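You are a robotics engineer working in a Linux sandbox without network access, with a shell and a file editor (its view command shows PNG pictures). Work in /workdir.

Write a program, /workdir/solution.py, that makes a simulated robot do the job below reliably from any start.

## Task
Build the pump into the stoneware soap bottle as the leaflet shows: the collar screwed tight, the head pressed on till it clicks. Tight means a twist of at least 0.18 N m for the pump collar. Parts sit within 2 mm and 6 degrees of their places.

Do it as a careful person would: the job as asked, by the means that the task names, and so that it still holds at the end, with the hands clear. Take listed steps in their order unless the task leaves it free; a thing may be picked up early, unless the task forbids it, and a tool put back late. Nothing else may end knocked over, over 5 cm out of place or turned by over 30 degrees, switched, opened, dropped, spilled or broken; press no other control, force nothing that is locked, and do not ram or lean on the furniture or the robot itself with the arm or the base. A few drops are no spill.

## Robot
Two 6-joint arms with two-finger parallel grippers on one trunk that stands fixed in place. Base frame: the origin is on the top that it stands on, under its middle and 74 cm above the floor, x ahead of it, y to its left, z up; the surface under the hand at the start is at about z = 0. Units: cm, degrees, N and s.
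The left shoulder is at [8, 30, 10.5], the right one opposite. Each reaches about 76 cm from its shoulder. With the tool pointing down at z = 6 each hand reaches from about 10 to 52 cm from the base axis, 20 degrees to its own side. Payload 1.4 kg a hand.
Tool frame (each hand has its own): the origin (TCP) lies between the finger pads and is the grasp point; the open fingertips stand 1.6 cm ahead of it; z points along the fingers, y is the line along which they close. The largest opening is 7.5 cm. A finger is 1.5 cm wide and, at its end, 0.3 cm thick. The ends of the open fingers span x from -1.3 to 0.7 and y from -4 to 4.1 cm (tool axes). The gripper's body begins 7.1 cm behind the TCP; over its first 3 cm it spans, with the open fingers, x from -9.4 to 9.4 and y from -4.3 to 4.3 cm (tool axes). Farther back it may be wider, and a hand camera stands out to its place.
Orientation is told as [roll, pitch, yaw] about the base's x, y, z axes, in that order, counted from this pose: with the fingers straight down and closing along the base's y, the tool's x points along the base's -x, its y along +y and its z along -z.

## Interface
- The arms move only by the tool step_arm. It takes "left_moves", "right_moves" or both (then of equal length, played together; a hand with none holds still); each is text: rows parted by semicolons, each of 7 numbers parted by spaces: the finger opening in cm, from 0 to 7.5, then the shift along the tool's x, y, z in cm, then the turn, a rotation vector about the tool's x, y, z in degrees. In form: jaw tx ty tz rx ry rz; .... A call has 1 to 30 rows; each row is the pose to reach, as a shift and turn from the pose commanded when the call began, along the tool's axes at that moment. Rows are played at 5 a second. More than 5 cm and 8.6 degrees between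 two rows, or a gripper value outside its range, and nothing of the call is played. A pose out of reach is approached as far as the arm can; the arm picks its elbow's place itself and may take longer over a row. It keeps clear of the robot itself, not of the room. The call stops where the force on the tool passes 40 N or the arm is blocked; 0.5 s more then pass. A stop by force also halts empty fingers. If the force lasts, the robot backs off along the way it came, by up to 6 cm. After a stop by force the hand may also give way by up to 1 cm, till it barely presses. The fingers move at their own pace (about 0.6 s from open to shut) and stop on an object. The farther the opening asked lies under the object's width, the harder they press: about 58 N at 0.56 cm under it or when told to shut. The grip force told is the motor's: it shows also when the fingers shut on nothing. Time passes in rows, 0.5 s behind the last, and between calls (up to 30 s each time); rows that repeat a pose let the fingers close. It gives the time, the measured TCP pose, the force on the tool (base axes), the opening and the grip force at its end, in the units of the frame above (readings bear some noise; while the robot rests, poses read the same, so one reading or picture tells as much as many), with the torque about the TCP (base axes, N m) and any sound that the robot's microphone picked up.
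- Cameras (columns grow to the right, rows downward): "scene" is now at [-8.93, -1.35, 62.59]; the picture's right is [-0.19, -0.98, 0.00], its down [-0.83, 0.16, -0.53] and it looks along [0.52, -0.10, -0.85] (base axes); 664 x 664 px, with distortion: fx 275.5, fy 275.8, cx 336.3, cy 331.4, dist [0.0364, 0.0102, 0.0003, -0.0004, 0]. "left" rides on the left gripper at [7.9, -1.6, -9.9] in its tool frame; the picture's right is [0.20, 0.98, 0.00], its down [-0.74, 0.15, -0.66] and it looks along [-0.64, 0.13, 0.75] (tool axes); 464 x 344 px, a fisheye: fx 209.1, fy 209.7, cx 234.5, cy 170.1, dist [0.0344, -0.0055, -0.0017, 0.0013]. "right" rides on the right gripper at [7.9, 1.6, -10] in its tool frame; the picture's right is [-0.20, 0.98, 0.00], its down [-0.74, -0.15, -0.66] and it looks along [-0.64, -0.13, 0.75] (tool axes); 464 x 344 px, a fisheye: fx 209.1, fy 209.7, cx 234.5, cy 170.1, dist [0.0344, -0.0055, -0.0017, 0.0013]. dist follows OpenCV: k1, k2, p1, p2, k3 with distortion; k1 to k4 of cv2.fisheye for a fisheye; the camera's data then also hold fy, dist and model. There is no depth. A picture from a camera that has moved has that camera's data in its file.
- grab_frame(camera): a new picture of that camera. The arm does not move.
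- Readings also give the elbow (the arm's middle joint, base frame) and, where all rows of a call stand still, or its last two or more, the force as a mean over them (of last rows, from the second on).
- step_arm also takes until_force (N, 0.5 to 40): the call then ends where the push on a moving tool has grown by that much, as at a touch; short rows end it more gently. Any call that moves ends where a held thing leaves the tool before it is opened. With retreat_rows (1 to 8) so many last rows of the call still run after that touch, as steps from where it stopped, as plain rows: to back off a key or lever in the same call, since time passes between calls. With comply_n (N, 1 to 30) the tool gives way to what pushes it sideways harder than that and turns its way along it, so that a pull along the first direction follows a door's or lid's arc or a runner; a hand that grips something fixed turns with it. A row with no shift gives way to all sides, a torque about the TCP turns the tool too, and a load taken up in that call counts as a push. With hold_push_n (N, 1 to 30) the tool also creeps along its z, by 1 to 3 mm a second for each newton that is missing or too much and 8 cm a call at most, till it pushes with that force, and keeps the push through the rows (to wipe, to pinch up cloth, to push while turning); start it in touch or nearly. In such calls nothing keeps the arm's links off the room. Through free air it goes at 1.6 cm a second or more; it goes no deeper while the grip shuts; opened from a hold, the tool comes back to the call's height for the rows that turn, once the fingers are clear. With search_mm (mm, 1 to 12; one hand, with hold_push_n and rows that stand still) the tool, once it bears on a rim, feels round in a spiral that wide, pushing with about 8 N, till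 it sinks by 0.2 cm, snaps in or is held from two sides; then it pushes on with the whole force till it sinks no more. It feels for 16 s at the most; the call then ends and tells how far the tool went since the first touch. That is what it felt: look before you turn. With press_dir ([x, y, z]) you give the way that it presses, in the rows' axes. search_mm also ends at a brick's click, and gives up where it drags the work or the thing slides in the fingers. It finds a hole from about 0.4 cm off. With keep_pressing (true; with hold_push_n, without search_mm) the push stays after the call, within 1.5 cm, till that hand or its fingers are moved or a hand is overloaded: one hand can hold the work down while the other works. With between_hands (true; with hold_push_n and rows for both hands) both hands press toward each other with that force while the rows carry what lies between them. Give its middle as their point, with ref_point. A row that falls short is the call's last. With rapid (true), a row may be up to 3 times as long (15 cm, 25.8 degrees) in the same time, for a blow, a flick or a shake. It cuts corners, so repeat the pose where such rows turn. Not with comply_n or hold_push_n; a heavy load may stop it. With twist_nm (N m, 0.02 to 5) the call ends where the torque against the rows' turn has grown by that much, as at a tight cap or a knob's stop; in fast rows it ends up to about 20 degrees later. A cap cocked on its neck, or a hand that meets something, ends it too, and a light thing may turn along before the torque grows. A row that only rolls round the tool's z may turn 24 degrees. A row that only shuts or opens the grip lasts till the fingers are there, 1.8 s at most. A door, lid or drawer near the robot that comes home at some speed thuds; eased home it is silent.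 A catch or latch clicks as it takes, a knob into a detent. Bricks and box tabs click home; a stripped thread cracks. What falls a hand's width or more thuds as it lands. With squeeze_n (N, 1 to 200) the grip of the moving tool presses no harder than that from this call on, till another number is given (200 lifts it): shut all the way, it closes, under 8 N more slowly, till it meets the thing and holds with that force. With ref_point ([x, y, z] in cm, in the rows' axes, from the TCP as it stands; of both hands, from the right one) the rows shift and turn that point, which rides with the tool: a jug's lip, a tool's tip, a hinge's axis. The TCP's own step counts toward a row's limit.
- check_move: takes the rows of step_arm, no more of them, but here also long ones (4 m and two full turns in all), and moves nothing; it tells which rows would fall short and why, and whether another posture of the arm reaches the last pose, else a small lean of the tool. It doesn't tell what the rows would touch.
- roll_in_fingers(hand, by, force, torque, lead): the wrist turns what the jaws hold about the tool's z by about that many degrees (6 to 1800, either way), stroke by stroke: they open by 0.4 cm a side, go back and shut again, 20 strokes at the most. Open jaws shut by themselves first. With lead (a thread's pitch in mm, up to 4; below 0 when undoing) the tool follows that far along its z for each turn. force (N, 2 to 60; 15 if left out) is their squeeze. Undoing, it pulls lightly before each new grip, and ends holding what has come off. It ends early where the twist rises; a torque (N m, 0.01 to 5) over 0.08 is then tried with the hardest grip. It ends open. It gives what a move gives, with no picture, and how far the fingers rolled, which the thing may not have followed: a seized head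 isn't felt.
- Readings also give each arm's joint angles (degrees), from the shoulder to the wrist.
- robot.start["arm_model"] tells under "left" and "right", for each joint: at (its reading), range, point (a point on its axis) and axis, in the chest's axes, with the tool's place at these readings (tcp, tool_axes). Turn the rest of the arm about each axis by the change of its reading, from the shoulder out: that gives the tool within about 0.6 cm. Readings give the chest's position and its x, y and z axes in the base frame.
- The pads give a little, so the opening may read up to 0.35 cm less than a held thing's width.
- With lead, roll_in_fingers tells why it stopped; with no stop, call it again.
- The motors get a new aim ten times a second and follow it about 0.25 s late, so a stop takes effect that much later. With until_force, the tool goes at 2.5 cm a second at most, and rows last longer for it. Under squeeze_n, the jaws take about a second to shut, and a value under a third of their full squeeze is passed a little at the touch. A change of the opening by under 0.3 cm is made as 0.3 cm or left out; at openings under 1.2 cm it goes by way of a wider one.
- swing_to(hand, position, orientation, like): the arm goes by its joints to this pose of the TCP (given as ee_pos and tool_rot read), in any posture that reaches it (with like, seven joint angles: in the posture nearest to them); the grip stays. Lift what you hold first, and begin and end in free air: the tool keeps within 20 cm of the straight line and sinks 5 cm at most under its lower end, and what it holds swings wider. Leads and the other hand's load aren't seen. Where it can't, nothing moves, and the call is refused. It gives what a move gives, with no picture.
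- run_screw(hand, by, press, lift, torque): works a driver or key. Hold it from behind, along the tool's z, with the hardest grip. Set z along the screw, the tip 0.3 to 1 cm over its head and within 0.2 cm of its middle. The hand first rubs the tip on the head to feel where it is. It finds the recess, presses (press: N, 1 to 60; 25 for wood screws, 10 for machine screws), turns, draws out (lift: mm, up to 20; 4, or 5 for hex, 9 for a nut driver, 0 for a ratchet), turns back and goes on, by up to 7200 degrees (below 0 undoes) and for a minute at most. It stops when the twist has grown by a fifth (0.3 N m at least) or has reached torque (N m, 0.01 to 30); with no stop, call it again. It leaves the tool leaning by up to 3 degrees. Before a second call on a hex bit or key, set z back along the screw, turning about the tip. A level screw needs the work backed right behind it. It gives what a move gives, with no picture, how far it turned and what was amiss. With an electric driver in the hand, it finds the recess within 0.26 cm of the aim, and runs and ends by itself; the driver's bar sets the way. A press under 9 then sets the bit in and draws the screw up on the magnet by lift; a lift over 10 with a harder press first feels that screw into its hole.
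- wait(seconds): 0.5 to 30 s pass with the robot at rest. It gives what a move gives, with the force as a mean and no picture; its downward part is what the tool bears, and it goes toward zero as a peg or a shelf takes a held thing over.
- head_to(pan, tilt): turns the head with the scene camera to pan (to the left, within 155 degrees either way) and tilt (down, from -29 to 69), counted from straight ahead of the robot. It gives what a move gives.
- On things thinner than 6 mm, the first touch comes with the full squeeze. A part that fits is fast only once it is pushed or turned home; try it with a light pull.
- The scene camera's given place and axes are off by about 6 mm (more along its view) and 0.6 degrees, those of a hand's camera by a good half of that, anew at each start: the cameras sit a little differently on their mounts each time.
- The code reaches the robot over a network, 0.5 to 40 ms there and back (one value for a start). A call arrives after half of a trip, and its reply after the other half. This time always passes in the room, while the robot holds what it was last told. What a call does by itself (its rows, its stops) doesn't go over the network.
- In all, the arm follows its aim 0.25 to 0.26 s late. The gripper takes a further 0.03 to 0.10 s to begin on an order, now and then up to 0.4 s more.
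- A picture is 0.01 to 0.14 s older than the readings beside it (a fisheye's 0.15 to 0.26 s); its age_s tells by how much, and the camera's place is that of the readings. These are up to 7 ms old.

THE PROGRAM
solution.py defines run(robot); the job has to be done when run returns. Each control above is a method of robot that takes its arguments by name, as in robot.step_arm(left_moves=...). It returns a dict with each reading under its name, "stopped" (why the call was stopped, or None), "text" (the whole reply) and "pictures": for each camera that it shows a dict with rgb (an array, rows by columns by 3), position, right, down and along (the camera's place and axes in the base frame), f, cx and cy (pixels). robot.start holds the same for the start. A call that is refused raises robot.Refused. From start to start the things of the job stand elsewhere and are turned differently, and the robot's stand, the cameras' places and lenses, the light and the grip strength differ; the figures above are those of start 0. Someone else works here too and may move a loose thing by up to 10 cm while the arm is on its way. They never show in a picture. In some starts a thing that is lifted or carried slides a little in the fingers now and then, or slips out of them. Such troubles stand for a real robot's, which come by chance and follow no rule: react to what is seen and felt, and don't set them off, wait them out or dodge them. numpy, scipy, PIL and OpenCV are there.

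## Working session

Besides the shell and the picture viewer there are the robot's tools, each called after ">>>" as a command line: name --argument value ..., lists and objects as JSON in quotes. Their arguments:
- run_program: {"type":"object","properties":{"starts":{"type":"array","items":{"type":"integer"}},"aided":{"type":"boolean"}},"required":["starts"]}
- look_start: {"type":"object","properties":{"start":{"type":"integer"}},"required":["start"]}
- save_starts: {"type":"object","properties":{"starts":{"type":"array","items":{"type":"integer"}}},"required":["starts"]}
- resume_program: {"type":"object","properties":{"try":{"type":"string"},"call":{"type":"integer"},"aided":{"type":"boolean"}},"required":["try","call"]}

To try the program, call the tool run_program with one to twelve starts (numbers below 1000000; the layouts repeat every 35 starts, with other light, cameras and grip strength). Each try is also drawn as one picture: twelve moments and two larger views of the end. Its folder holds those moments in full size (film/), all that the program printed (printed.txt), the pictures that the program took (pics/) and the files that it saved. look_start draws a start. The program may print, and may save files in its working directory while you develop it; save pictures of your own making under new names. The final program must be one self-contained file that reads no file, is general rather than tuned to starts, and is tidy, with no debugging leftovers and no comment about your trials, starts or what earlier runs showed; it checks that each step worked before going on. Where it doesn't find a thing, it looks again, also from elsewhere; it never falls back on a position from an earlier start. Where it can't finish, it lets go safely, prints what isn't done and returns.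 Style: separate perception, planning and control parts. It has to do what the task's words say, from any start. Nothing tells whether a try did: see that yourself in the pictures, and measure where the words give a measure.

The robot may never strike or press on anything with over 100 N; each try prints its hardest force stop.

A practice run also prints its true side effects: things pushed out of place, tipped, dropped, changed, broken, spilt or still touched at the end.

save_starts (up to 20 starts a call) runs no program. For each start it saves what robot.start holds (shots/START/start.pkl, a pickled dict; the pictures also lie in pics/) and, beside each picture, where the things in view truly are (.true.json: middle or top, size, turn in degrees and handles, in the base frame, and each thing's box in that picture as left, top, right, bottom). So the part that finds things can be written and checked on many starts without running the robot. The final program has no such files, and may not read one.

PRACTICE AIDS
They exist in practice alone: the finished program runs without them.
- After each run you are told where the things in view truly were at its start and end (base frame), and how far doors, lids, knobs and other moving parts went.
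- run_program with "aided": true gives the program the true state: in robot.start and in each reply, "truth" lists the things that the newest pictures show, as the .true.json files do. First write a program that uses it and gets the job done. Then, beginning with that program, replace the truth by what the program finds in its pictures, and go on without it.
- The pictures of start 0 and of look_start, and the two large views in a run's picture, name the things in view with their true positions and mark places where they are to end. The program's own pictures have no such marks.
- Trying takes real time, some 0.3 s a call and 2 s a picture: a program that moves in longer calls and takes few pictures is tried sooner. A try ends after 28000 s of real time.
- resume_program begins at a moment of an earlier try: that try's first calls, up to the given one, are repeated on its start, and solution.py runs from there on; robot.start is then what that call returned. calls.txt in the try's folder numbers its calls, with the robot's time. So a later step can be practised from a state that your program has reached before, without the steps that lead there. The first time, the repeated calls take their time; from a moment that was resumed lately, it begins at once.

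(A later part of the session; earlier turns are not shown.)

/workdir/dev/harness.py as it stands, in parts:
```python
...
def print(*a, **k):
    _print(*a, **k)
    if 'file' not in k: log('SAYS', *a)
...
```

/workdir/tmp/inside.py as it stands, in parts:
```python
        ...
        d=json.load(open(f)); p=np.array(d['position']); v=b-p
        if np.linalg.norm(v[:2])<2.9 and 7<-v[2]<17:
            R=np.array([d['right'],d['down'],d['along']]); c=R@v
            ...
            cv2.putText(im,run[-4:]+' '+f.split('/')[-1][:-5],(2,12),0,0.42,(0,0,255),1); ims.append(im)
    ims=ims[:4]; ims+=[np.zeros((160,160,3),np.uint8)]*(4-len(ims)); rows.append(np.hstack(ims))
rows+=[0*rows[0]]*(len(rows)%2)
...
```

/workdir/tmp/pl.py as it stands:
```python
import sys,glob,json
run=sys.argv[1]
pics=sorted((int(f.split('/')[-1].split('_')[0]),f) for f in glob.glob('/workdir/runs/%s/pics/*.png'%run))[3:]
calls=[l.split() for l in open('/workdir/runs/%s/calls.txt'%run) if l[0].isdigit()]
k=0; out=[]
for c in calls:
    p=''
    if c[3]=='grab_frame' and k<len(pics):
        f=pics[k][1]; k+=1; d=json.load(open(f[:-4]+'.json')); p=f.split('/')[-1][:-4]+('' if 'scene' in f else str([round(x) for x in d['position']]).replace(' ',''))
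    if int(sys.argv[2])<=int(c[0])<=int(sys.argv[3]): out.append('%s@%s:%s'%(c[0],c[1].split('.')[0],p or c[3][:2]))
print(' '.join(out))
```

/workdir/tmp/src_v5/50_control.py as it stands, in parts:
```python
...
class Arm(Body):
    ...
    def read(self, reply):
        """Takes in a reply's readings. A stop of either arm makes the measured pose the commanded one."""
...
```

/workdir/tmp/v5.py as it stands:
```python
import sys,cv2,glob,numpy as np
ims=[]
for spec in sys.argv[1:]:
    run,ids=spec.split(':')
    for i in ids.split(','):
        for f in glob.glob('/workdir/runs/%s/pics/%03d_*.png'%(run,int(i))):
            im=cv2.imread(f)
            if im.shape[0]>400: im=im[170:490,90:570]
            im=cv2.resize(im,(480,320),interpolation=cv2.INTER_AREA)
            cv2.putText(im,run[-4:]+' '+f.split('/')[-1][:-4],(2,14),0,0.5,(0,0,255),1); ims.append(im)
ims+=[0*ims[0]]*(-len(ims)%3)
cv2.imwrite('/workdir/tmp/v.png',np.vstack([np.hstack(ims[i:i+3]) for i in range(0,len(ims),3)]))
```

View /workdir/tmp/v.png

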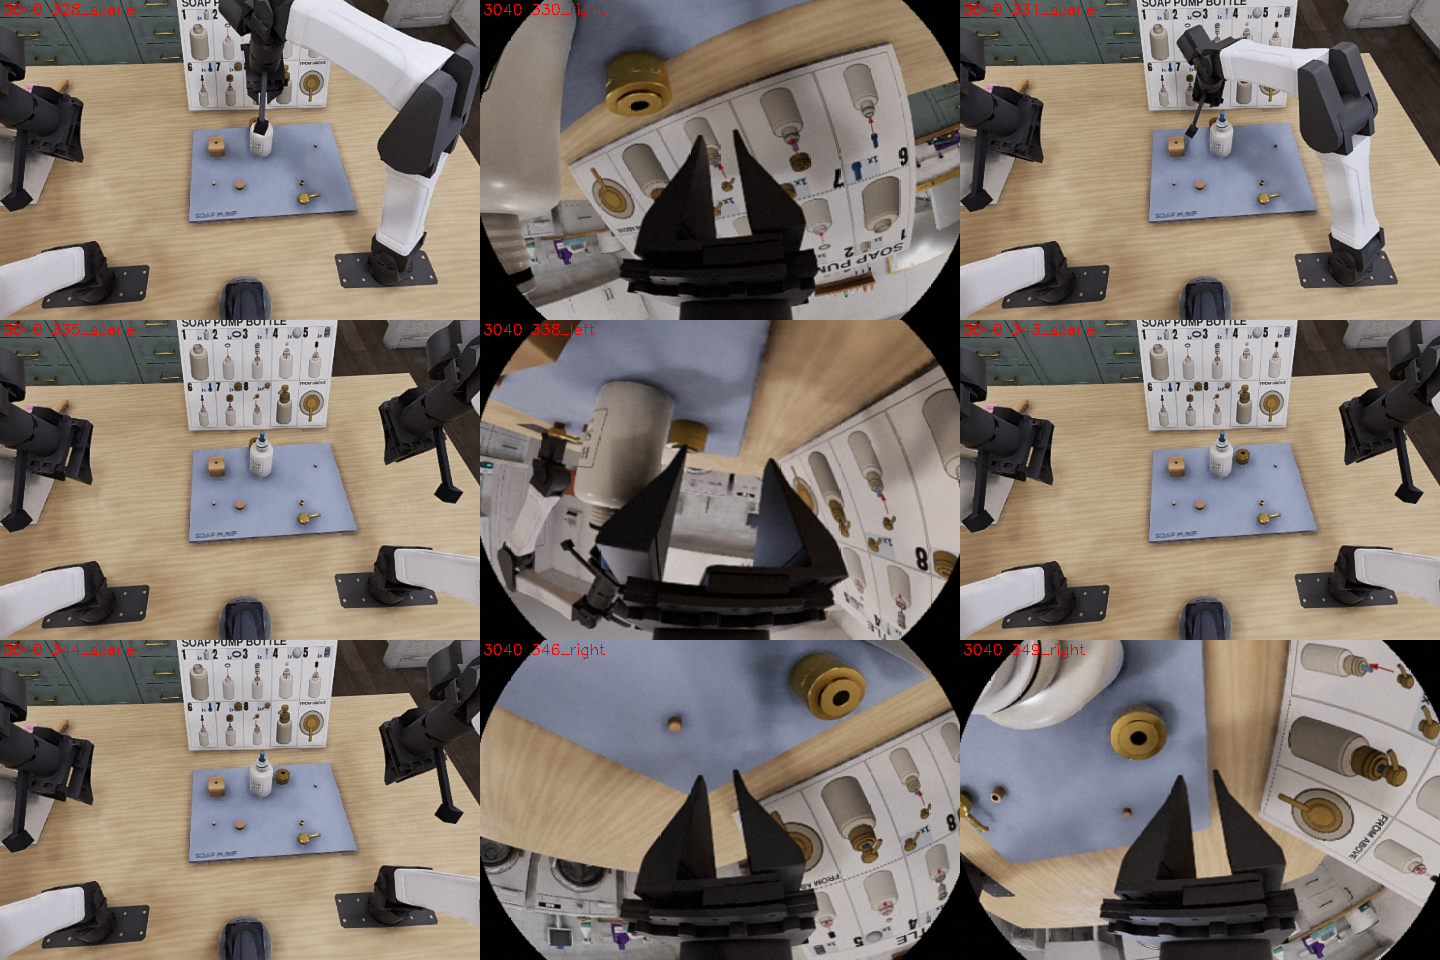

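>>> run_program --starts '[3047,3048,3049,3050,3051,3052,3053,3054]'

```text
start 3047: the program ran to its end; ended at 1210 s after 809 calls; force stops 0; side effects: none; picture: runs/076_start3047/film.png
truly, at the start (base frame, cm): stoneware bottle middle [35.9, 0.1, 6.4], turned -110.0 degrees; neck gasket middle [27.5, 4.5, 2.3], turned -90.0 degrees; pump barrel middle [43.4, 17.4, 1.5], turned 101.0 degrees; valve ball middle [27.0, -11.0, 2.9], turned -90.0 degrees; pump spring middle [24.8, 8.7, 2.3], turned -130.0 degrees; pump piston middle [35.0, -13.7, 3.0], turned 125.0 degrees; pump collar middle [49.7, 5.7, 1.9], turned 85.0 degrees; pump head middle [27.3, -25.9, 1.1], turned 75.0 degrees; blue work board middle [33.0, -3.0, 2.4], turned -90.0 degrees; salts carton middle [54.5, 55.5, 1.0], turned -175.0 degrees; soap pump leaflet middle [63.6, -2.9, 13.3], turned -86.0 degrees; lavender soap middle [54.0, 63.5, 1.1], turned 175.0 degrees; nail brush middle [66.0, 55.5, 1.1], turned 170.0 degrees; gift box leaflet middle [35.1, 70.0, 13.3], turned 90.0 degrees; upper deck middle [18.5, 65.0, 1.0], turned -90.0 degrees; balm tin middle [65.5, 63.5, 1.0], turned 90.0 degrees
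truly, at the end (base frame, cm): stoneware bottle middle [36.4, 0.3, 6.4], turned -122.0 degrees; pump piston middle [36.4, 0.3, 13.4], turned 71.0 degrees; pump collar middle [36.4, 0.3, 11.9], turned 119.0 degrees; pump head middle [37.7, 1.2, 15.3], turned 123.0 degrees; blue work board middle [33.0, -3.0, 2.4], turned -90.0 degrees; upper deck middle [18.5, 65.0, 1.0], turned -90.0 degrees; gift box leaflet middle [35.1, 70.0, 13.3], turned 90.0 degrees; salts carton middle [54.5, 55.5, 1.0], turned -175.0 degrees
the collar has slipped out of the fingers
The pump is built.

start 3048: the program ran to its end; ended at 1044 s after 709 calls; force stops 0; side effects: none; picture: runs/076_start3048/film.png
truly, at the start (base frame, cm): stoneware bottle middle [30.5, -13.8, 6.4], turned -137.0 degrees; neck gasket middle [22.5, -1.1, 2.3], turned -91.0 degrees; pump barrel middle [19.5, 8.3, 2.3], turned 153.0 degrees; valve ball middle [21.8, -16.6, 2.9], turned -91.0 degrees; pump spring middle [40.2, 3.3, 2.3], turned 56.0 degrees; pump piston middle [27.3, 1.7, 3.0], turned -179.0 degrees; pump collar middle [12.1, -2.4, 2.0], turned 164.0 degrees; pump head middle [45.5, -9.7, 1.1], turned -9.0 degrees; salts carton middle [49.5, 50.5, 1.0], turned -175.0 degrees; blue work board middle [27.9, -8.7, 2.4], turned -91.0 degrees; soap pump leaflet middle [56.2, -3.2, 13.3], turned -88.0 degrees; nail brush middle [61.0, 50.5, 1.1], turned 170.0 degrees; lavender soap middle [49.0, 58.5, 1.1], turned 175.0 degrees; gift box leaflet middle [30.1, 65.0, 13.3], turned 90.0 degrees; balm tin middle [60.5, 58.5, 1.0], turned 90.0 degrees; upper deck middle [13.5, 60.0, 1.0], turned -90.0 degrees
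truly, at the end (base frame, cm): stoneware bottle middle [30.5, -13.7, 6.4], turned -139.0 degrees; pump piston middle [30.5, -13.6, 13.4], turned 114.0 degrees; pump collar middle [30.5, -13.7, 11.9], turned -148.0 degrees; pump head middle [31.4, -12.3, 15.3], turned 149.0 degrees; blue work board middle [27.9, -8.7, 2.4], turned -91.0 degrees; salts carton middle [49.5, 50.5, 1.0], turned -175.0 degrees; gift box leaflet middle [30.1, 65.0, 13.3], turned 90.0 degrees; upper deck middle [13.5, 60.0, 1.0], turned -90.0 degrees; lavender soap middle [49.0, 58.5, 1.1], turned 175.0 degrees; soap pump leaflet middle [56.2, -3.2, 13.3], turned -88.0 degrees; nail brush middle [61.0, 50.5, 1.1], turned 170.0 degrees
the spring is not where it was seen
the head does not sit in its place
The pump is built.

start 3049: the program ran to its end; ended at 1014 s after 703 calls; force stops 0; side effects: none; picture: runs/076_start3049/film.png
truly, at the start (base frame, cm): stoneware bottle middle [37.9, -3.1, 6.4], turned 82.0 degrees; neck gasket middle [26.1, 7.0, 2.3], turned -83.0 degrees; pump barrel middle [43.1, -11.0, 2.2], turned -165.0 degrees; valve ball middle [27.3, -8.4, 2.9], turned -83.0 degrees; pump spring middle [29.0, 15.9, 2.3], turned 54.0 degrees; pump piston middle [30.8, -6.8, 3.0], turned 15.0 degrees; pump collar middle [27.4, -18.7, 2.7], turned 35.0 degrees; pump head middle [43.6, 8.0, 2.3], turned -22.0 degrees; blue work board middle [32.4, 0.2, 2.4], turned -83.0 degrees; salts carton middle [54.5, 55.5, 1.0], turned -175.0 degrees; soap pump leaflet middle [61.7, 2.4, 13.3], turned -94.0 degrees; lavender soap middle [54.0, 63.5, 1.1], turned 175.0 degrees; nail brush middle [66.0, 55.5, 1.1], turned 170.0 degrees; gift box leaflet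 middle [35.1, 70.0, 13.3], turned 90.0 degrees; upper deck middle [18.5, 65.0, 1.0], turned -90.0 degrees; boat funnel middle [9.5, 58.5, 2.2], turned -90.0 degrees
truly, at the end (base frame, cm): stoneware bottle middle [38.0, -3.0, 6.4], turned 80.0 degrees; pump piston middle [38.0, -3.0, 13.4], turned -56.0 degrees; pump collar middle [38.0, -3.0, 11.9], turned 45.0 degrees; pump head middle [38.8, -4.4, 15.3], turned 28.0 degrees; blue work board middle [32.4, 0.2, 2.4], turned -83.0 degrees; upper deck middle [18.5, 65.0, 1.0], turned -90.0 degrees; salts carton middle [54.5, 55.5, 1.0], turned -175.0 degrees; gift box leaflet middle [35.1, 70.0, 13.3], turned 90.0 degrees
the collar has slipped out of the fingers
The pump is built.

start 3050: the program ran to its end; ended at 922 s after 662 calls; force stops 0; side effects: none; picture: runs/076_start3050/film.png
truly, at the start (base frame, cm): stoneware bottle middle [30.3, 5.2, 6.4], turned -104.0 degrees; neck gasket middle [22.6, 10.4, 2.3], turned -94.0 degrees; pump barrel middle [17.4, -9.1, 2.2], turned -166.0 degrees; valve ball middle [21.0, -5.0, 2.9], turned -94.0 degrees; pump spring middle [37.0, -1.5, 2.3], turned 66.0 degrees; pump piston middle [27.3, 12.8, 3.0], turned -168.0 degrees; pump collar middle [40.4, -11.3, 2.7], turned -171.0 degrees; pump head middle [41.8, 5.9, 2.3], turned 7.0 degrees; soap pump leaflet middle [59.9, 9.0, 13.3], turned -90.0 degrees; blue work board middle [27.5, 2.5, 2.4], turned -94.0 degrees; salts carton middle [49.5, 65.5, 1.0], turned -175.0 degrees; nail brush middle [61.0, 65.5, 1.1], turned 170.0 degrees
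truly, at the end (base frame, cm): stoneware bottle middle [30.5, 5.2, 6.4], turned -107.0 degrees; pump piston middle [30.5, 5.1, 13.4], turned 109.0 degrees; pump collar middle [30.5, 5.2, 11.9], turned 128.0 degrees; pump head middle [31.8, 4.3, 15.3], turned 57.0 degrees; blue work board middle [27.5, 2.5, 2.4], turned -94.0 degrees; soap pump leaflet middle [59.9, 9.0, 13.3], turned -90.0 degrees
the collar is not where it was seen
The pump is built.

start 3051: the program ran to its end; ended at 985 s after 692 calls; force stops 0; side effects: none; picture: runs/076_start3051/film.png
truly, at the start (base frame, cm): stoneware bottle middle [39.9, 3.7, 6.4], turned 167.0 degrees; neck gasket middle [25.2, 4.0, 2.3], turned -82.0 degrees; pump barrel middle [34.2, -19.6, 2.3], turned 23.0 degrees; valve ball middle [26.8, -11.4, 2.9], turned -82.0 degrees; pump spring middle [37.2, 15.0, 2.3], turned 34.0 degrees; pump piston middle [30.2, -9.6, 3.0], turned -31.0 degrees; pump collar middle [27.9, 15.1, 2.7], turned 129.0 degrees; pump head middle [25.6, -24.1, 2.3], turned 61.0 degrees; soap pump leaflet middle [59.9, -11.4, 13.3], turned -91.0 degrees; salts carton middle [54.5, 50.5, 1.0], turned -175.0 degrees; blue work board middle [31.6, -2.7, 2.4], turned -82.0 degrees; lavender soap middle [54.0, 58.5, 1.1], turned 175.0 degrees; nail brush middle [66.0, 50.5, 1.1], turned 170.0 degrees; gift box leaflet middle [35.1, 65.0, 13.3], turned 90.0 degrees; upper deck middle [18.5, 60.0, 1.0], turned -90.0 degrees; boat funnel middle [9.5, 53.5, 2.2], turned -90.0 degrees
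truly, at the end (base frame, cm): stoneware bottle middle [40.0, 3.6, 6.4], turned 164.0 degrees; pump piston middle [40.0, 3.6, 13.4], turned -46.0 degrees; pump collar middle [40.0, 3.6, 11.9], turned 51.0 degrees; pump head middle [41.1, 4.7, 15.3], turned 136.0 degrees; blue work board middle [31.6, -2.7, 2.4], turned -82.0 degrees; upper deck middle [18.5, 60.0, 1.0], turned -90.0 degrees; gift box leaflet middle [35.1, 65.0, 13.3], turned 90.0 degrees; salts carton middle [54.5, 50.5, 1.0], turned -175.0 degrees; soap pump leaflet middle [59.9, -11.4, 13.3], turned -91.0 degrees; lavender soap middle [54.0, 58.5, 1.1], turned 175.0 degrees
The pump is built.

start 3052: the program ran to its end; ended at 984 s after 703 calls; force stops 0; side effects: none; picture: runs/076_start3052/film.png
truly, at the start (base frame, cm): stoneware bottle middle [37.9, 10.7, 6.4], turned -3.0 degrees; neck gasket middle [27.5, 19.5, 2.3], turned -90.0 degrees; pump barrel middle [46.1, -6.8, 2.2], turned -96.0 degrees; pump spring middle [17.5, 12.5, 1.1], turned -93.0 degrees; pump piston middle [32.8, 16.9, 3.0], turned -162.0 degrees; pump collar middle [32.9, 24.4, 2.7], turned -127.0 degrees; pump head middle [21.3, 19.8, 2.3], turned -108.0 degrees; blue work board middle [33.0, 12.0, 2.4], turned -90.0 degrees; soap pump leaflet middle [59.3, 17.5, 13.3], turned -90.0 degrees
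truly, at the end (base frame, cm): stoneware bottle middle [38.0, 10.7, 6.4], turned -9.0 degrees; pump piston middle [38.0, 10.7, 13.4], turned 95.0 degrees; pump collar middle [38.0, 10.7, 11.9], turned 143.0 degrees; pump head middle [36.9, 11.8, 15.3], turned -135.0 degrees; blue work board middle [33.0, 12.0, 2.4], turned -90.0 degrees; soap pump leaflet middle [59.3, 17.5, 13.3], turned -90.0 degrees
The pump is built.

start 3053: the program ran to its end; ended at 958 s after 658 calls; force stops 0; side effects: none; picture: runs/076_start3053/film.png
truly, at the start (base frame, cm): stoneware bottle middle [34.4, -3.1, 6.4], turned -141.0 degrees; neck gasket middle [22.5, 4.5, 2.3], turned -90.0 degrees; pump barrel middle [32.2, 14.2, 2.2], turned -43.0 degrees; pump spring middle [25.8, 19.3, 1.1], turned -46.0 degrees; pump piston middle [26.9, -13.5, 3.0], turned -60.0 degrees; pump collar middle [20.8, 14.1, 2.7], turned 156.0 degrees; pump head middle [40.8, -14.4, 2.3], turned -121.0 degrees; salts carton middle [49.5, 55.5, 1.0], turned -175.0 degrees; soap pump leaflet middle [58.7, 3.9, 13.3], turned -96.0 degrees; blue work board middle [28.0, -3.0, 2.4], turned -90.0 degrees; nail brush middle [61.0, 55.5, 1.1], turned 170.0 degrees; lavender soap middle [49.0, 63.5, 1.1], turned 175.0 degrees; balm tin middle [60.5, 63.5, 1.0], turned 90.0 degrees; gift box leaflet middle [30.1, 70.0, 13.3], turned 90.0 degrees
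truly, at the end (base frame, cm): stoneware bottle middle [34.3, -3.2, 6.4], turned -146.0 degrees; pump piston middle [34.3, -3.2, 13.4], turned -49.0 degrees; pump collar middle [34.3, -3.2, 11.9], turned 31.0 degrees; pump head middle [32.7, -3.2, 15.3], turned -88.0 degrees; blue work board middle [28.0, -3.0, 2.4], turned -90.0 degrees; salts carton middle [49.5, 55.5, 1.0], turned -175.0 degrees; gift box leaflet middle [30.1, 70.0, 13.3], turned 90.0 degrees; soap pump leaflet middle [58.7, 3.9, 13.3], turned -96.0 degrees; lavender soap middle [49.0, 63.5, 1.1], turned 175.0 degrees; nail brush middle [61.0, 55.5, 1.1], turned 170.0 degrees
The pump is built.

start 3054: the program ran to its end; ended at 898 s after 621 calls; force stops 0; side effects: none; picture: runs/076_start3054/film.png
truly, at the start (base frame, cm): stoneware bottle middle [35.0, -5.8, 6.4], turned 69.0 degrees; neck gasket middle [22.3, 2.4, 2.3], turned -92.0 degrees; pump barrel middle [27.0, -23.7, 2.2], turned -176.0 degrees; valve ball middle [21.2, -13.1, 2.9], turned -92.0 degrees; pump spring middle [16.6, 4.1, 2.3], turned -49.0 degrees; pump piston middle [26.1, 1.5, 3.0], turned -109.0 degrees; pump collar middle [20.1, -7.2, 2.7], turned 82.0 degrees; pump head middle [34.9, -30.3, 1.1], turned 95.0 degrees; salts carton middle [49.5, 50.5, 1.0], turned -175.0 degrees; soap pump leaflet middle [57.5, -10.3, 13.3], turned -80.0 degrees; blue work board middle [27.5, -5.3, 2.4], turned -92.0 degrees; nail brush middle [61.0, 50.5, 1.1], turned 170.0 degrees; lavender soap middle [49.0, 58.5, 1.1], turned 175.0 degrees; gift box leaflet middle [30.1, 65.0, 13.3], turned 90.0 degrees; balm tin middle [60.5, 58.5, 1.0], turned 90.0 degrees; upper deck middle [13.5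, 60.0, 1.0], turned -90.0 degrees
truly, at the end (base frame, cm): stoneware bottle middle [35.0, -5.6, 6.4], turned 66.0 degrees; pump piston middle [35.1, -5.6, 13.4], turned -151.0 degrees; pump collar middle [35.0, -5.6, 11.9], turned 128.0 degrees; pump head middle [36.6, -5.6, 15.3], turned 90.0 degrees; blue work board middle [27.5, -5.3, 2.4], turned -92.0 degrees; salts carton middle [49.5, 50.5, 1.0], turned -175.0 degrees; gift box leaflet middle [30.1, 65.0, 13.3], turned 90.0 degrees; boat funnel middle [4.5, 53.5, 2.2], turned -90.0 degrees; soap pump leaflet middle [57.5, -10.3, 13.3], turned -80.0 degrees; lavender soap middle [49.0, 58.5, 1.1], turned 175.0 degrees; nail brush middle [61.0, 50.5, 1.1], turned 170.0 degrees
The pump is built.
```

```bash
cd /workdir && python3 - <<'EOF'
s=open('tmp/inside.py').read()
s=s.replace("np.linalg.norm(v[:2])<2.9 and","np.linalg.norm(v[:2])<2.9 and 150<int(f.split('/')[-1].split('_')[0])<420 and").replace("ims=ims[:4]; ims+=[np.zeros((160,160,3),np.uint8)]*(4-len(ims))","ims=ims if len(ims)<=4 else ims[:1]+ims[-3:]; ims+=[np.zeros((160,160,3),np.uint8)]*(4-len(ims))")
open('tmp/inside3.py','w').write(s)
EOF
python3 tmp/inside3.py 076_start3047,36.1,0.2 076_start3048,30.5,-13.7 076_start3049,38.0,-3.0 076_start3050,30.4,5.2 076_start3051,40.0,3.6 076_start3052,38.0,10.7 076_start3053,34.3,-3.2 076_start3054,35.0,-5.7; python3 tmp/pl.py 076_start3047 380 500 | tr ' ' '\n' | grep -v ":st\|:wa" | tr '\n' ' ' | fold -w 200; echo; echo; python3 tmp/pl.py 076_start3049 310 420 | tr ' ' '\n' | grep -v ":st\|:wa" | tr '\n' ' ' | fold -w 200; echo; echo; python3 tmp/pl.py 076_start3048 655 709 | fold -w 200
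```

```text
380@568:399_scene 382@573:401_scene 385@583:404_scene 388@589:407_left[36,17,21] 389@589:408_scene 392@592:411_left[36,17,21] 393@592:412_right[39,-3,32] 396@597:415_left[36,17,21] 397@597:416_right[3
9,-3,30] 400@601:419_left[36,17,21] 401@601:420_right[39,-3,28] 404@604:423_left[36,17,21] 405@604:424_right[39,-3,27] 408@607:427_left[36,17,21] 409@607:428_right[39,-3,26] 414@613:433_left[36,17,21]
 415@613:434_right[40,-3,29] 416@615:435_scene 420@621:439_scene 423@626:442_right[36,-20,23] 424@627:443_left[25,-4,20] 436@655:456_right[36,-20,23] 437@656:457_left[25,-4,17] 448@682:468_right[36,-2
0,23] 449@682:469_left[25,-4,16] 460@709:481_right[36,-20,23] 461@709:482_left[25,-4,16] 474@738:496_right[36,-20,23] 475@738:497_left[25,-4,16] 490@771:512_right[36,-20,23] 491@771:513_left[25,-4,16]
 

310@436:328_right[27,-7,26] 311@436:329_scene 312@437:330_left[33,10,17] 314@443:332_scene 316@447:334_right[20,-19,15] 317@450:335_scene 320@458:338_right[28,-7,12] 321@460:339_scene 324@465:342_scen
e 327@473:345_scene 328@473:346_left[30,-2,12] 330@475:348_left[31,-2,12] 340@491:358_scene 341@492:sw 343@498:361_scene 344@499:362_scene 345@500:sw 347@503:365_right[29,-9,19] 348@504:366_scene 350@
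508:368_right[29,-18,18] 351@510:369_scene 354@515:372_scene 356@522:374_scene 357@522:375_left[28,-2,12] 359@523:377_left[28,-2,12] 364@530:382_scene 366@535:384_scene 369@540:387_right[34,-22,21] 37
0@541:388_scene 373@543:391_right[34,-22,21] 374@543:392_left[30,6,25] 377@546:395_right[34,-22,21] 378@546:396_left[30,6,24] 381@550:399_right[34,-22,21] 382@550:400_left[30,6,22] 385@553:403_right[3
4,-22,21] 386@553:404_left[30,6,21] 394@564:412_right[34,-22,21] 395@564:413_left[30,6,21] 403@574:422_right[34,-22,21] 404@574:423_left[30,7,21] 407@577:426_right[34,-22,21] 408@577:427_left[30,6,20]
 413@584:432_right[34,-22,21] 414@584:433_left[31,6,23] 415@586:434_scene 419@593:438_scene 

655@967:683_right[35,-20,28] 656@968:st 657@969:st 658@971:st 659@972:st 660@973:st 661@975:st 662@976:st 663@977:st 664@979:st 665@980:st 666@982:st 667@983:st 668@984:wa 669@984:697_left[16,-14,21] 
670@984:698_right[36,-20,31] 671@986:st 672@988:st 673@988:701_scene 674@988:sw 675@995:st 676@996:st 677@996:705_scene 678@997:sw 679@1001:st 680@1001:708_right[33,-18,30] 681@1003:st 682@1003:710_sc
ene 683@1009:st 684@1009:712_scene 685@1009:713_right[20,-15,27] 686@1011:st 687@1012:st 688@1015:st 689@1016:st 690@1018:st 691@1019:st 692@1020:st 693@1022:st 694@1023:st 695@1024:st 696@1026:st 697
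@1027:st 698@1029:st 699@1030:st 700@1031:st 701@1033:st 702@1034:st 703@1036:st 704@1037:wa 705@1037:733_right[20,-15,28] 706@1038:st 707@1040:st 708@1040:736_scene 709@1043:st
```

View /workdir/tmp/v.png

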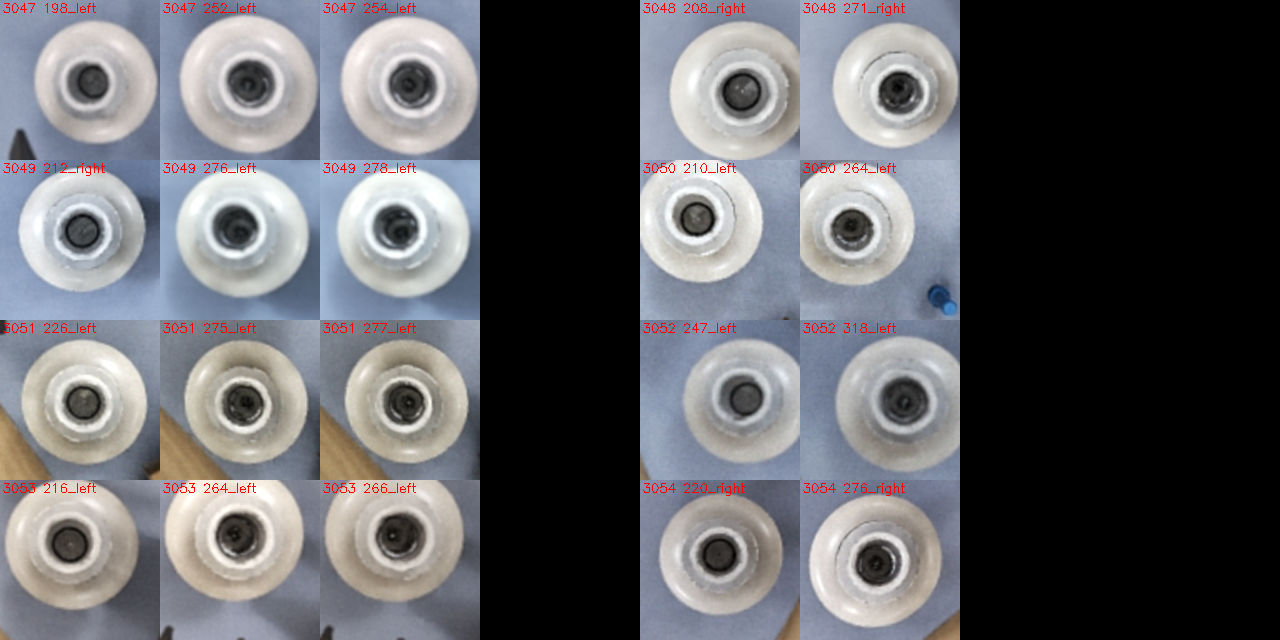

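```bash
cd /workdir && python3 tmp/pl.py 076_start3047 310 381 | tr ' ' '\n' | grep -v ":st\|:wa" | tr '\n' ' ' | fold -w 200; echo; python3 tmp/v5.py 076_start3049:348,358,362,365 076_start3048:697,733 && cp tmp/v.png tmp/v_a.png
```

```text
319@471:337_left[37,7,13] 320@472:338_scene 327@482:345_scene 328@483:sw 330@487:348_scene 331@488:349_scene 333@493:351_left[47,-2,15] 334@494:352_scene 336@497:354_left[47,-3,15] 338@502:356_scene 3
41@511:359_scene 342@511:360_left[40,9,11] 352@524:370_left[39,9,12] 353@525:371_scene 356@530:374_scene 357@531:sw 360@538:378_right[24,-26,9] 361@538:379_left[26,-4,22] 364@545:382_right[25,-25,9] 3
65@545:383_left[26,-4,22] 370@552:388_right[27,-24,9] 371@552:389_left[26,-4,22] 378@564:397_left[25,-1,25] 379@564:398_right[27,-24,9] 380@568:399_scene 
```

View /workdir/tmp/v_a.png

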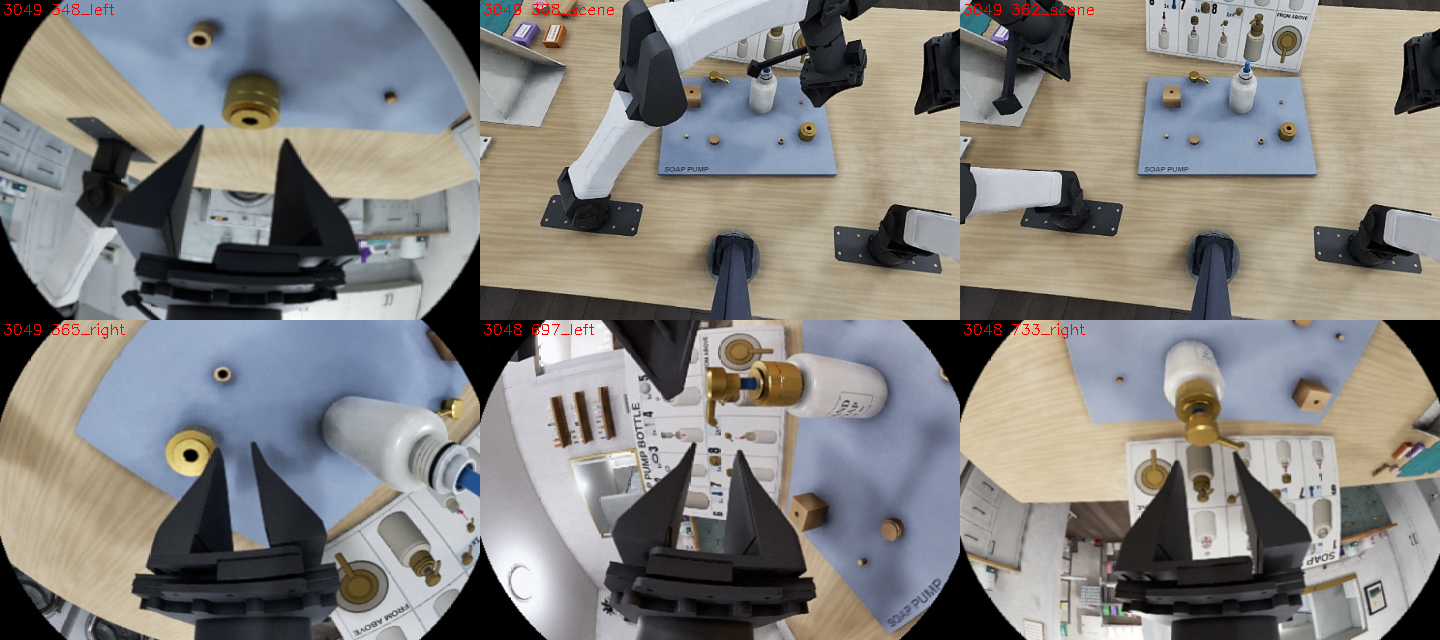

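```bash
cd /workdir && python3 tmp/v5.py 076_start3047:337,338,345,349,351,360 && cmp solution.py runs/076_start3054/solution.py && cmp solution.py runs/075_start3039/solution.py && echo "solution.py is the file that was tried"; awk 'length>120' solution.py | wc -l; grep -n -i "truth\|open(\|pickle\|note(\|trial[s ]*[0-9]\|start [0-9]\|debug\|TODO\|sleep" solution.py; grep -n "print(" solution.py; python3 - <<'EOF'
import ast,re,collections
s=open('/workdir/solution.py').read(); t=ast.parse(s)
c=collections.Counter(re.findall(r'[A-Za-z_]\w*',s))
names=[n.name for n in ast.walk(t) if isinstance(n,(ast.FunctionDef,ast.ClassDef))]+[x.id for n in ast.walk(t) if isinstance(n,ast.Assign) for g in n.targets for x in ast.walk(g) if isinstance(x,ast.Name) and x.id.isupper()]
print('unused:',[n for n in names if c[n]<2 and not n.startswith('__')])
EOF
grep -n "^# [A-Z]" solution.py
```

```text
solution.py is the file that was tried
0
3173:                print(trouble)
3317:            print(trouble)
3343:                print(error)
3346:                print(error)
3359:            print(trouble)
3363:        print("Not done: " + ", ".join(self.to_do) if self.to_do else "The pump is built.")
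unused: []
21:# GEOMETRY: rigid poses (4 x 4 matrices) and the kinematics of the arms
192:# MODELS: the shapes of the things and of the gripper
388:# PERCEPTION 1: pictures, and fitting known shapes to their edges
739:# PERCEPTION 2: where the hands and their cameras truly are
846:# PERCEPTION 3: measuring the bottle, the built parts and the part in the hand
1102:# PERCEPTION 4: finding loose things by their colour and silhouette
1105:# A colour is a mean and a deviation of (blueness, greenness, log brightness), counted from the board's.
1657:# PLANNING 1: what is in the way, routes round it, and places to look from
1907:# PLANNING 2: the steps of the leaflet, and how to take hold of each part for them
2219:# CONTROL 1: moving soft arms with sticky joints to where they are wanted
2508:# CONTROL 2: getting about, taking parts and putting them in
3126:# THE JOB: the leaflet's steps in their order, each checked and tried again if it failed
```

View /workdir/tmp/v.png

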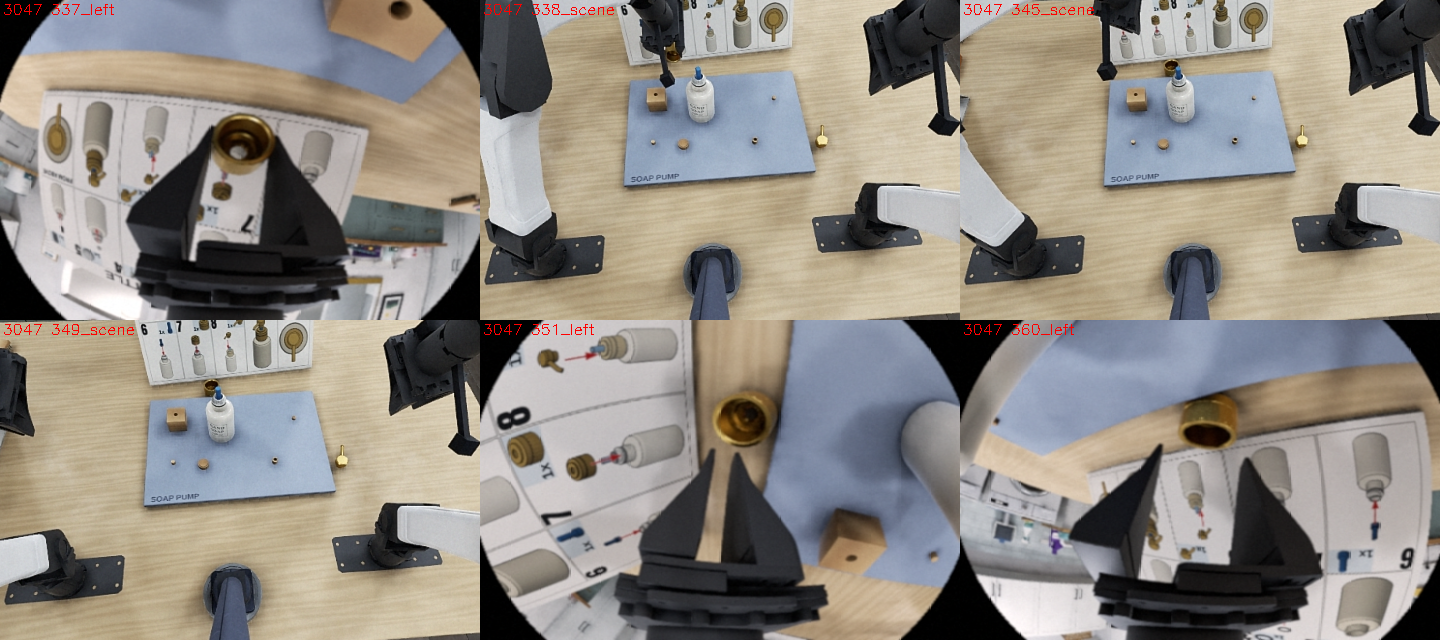

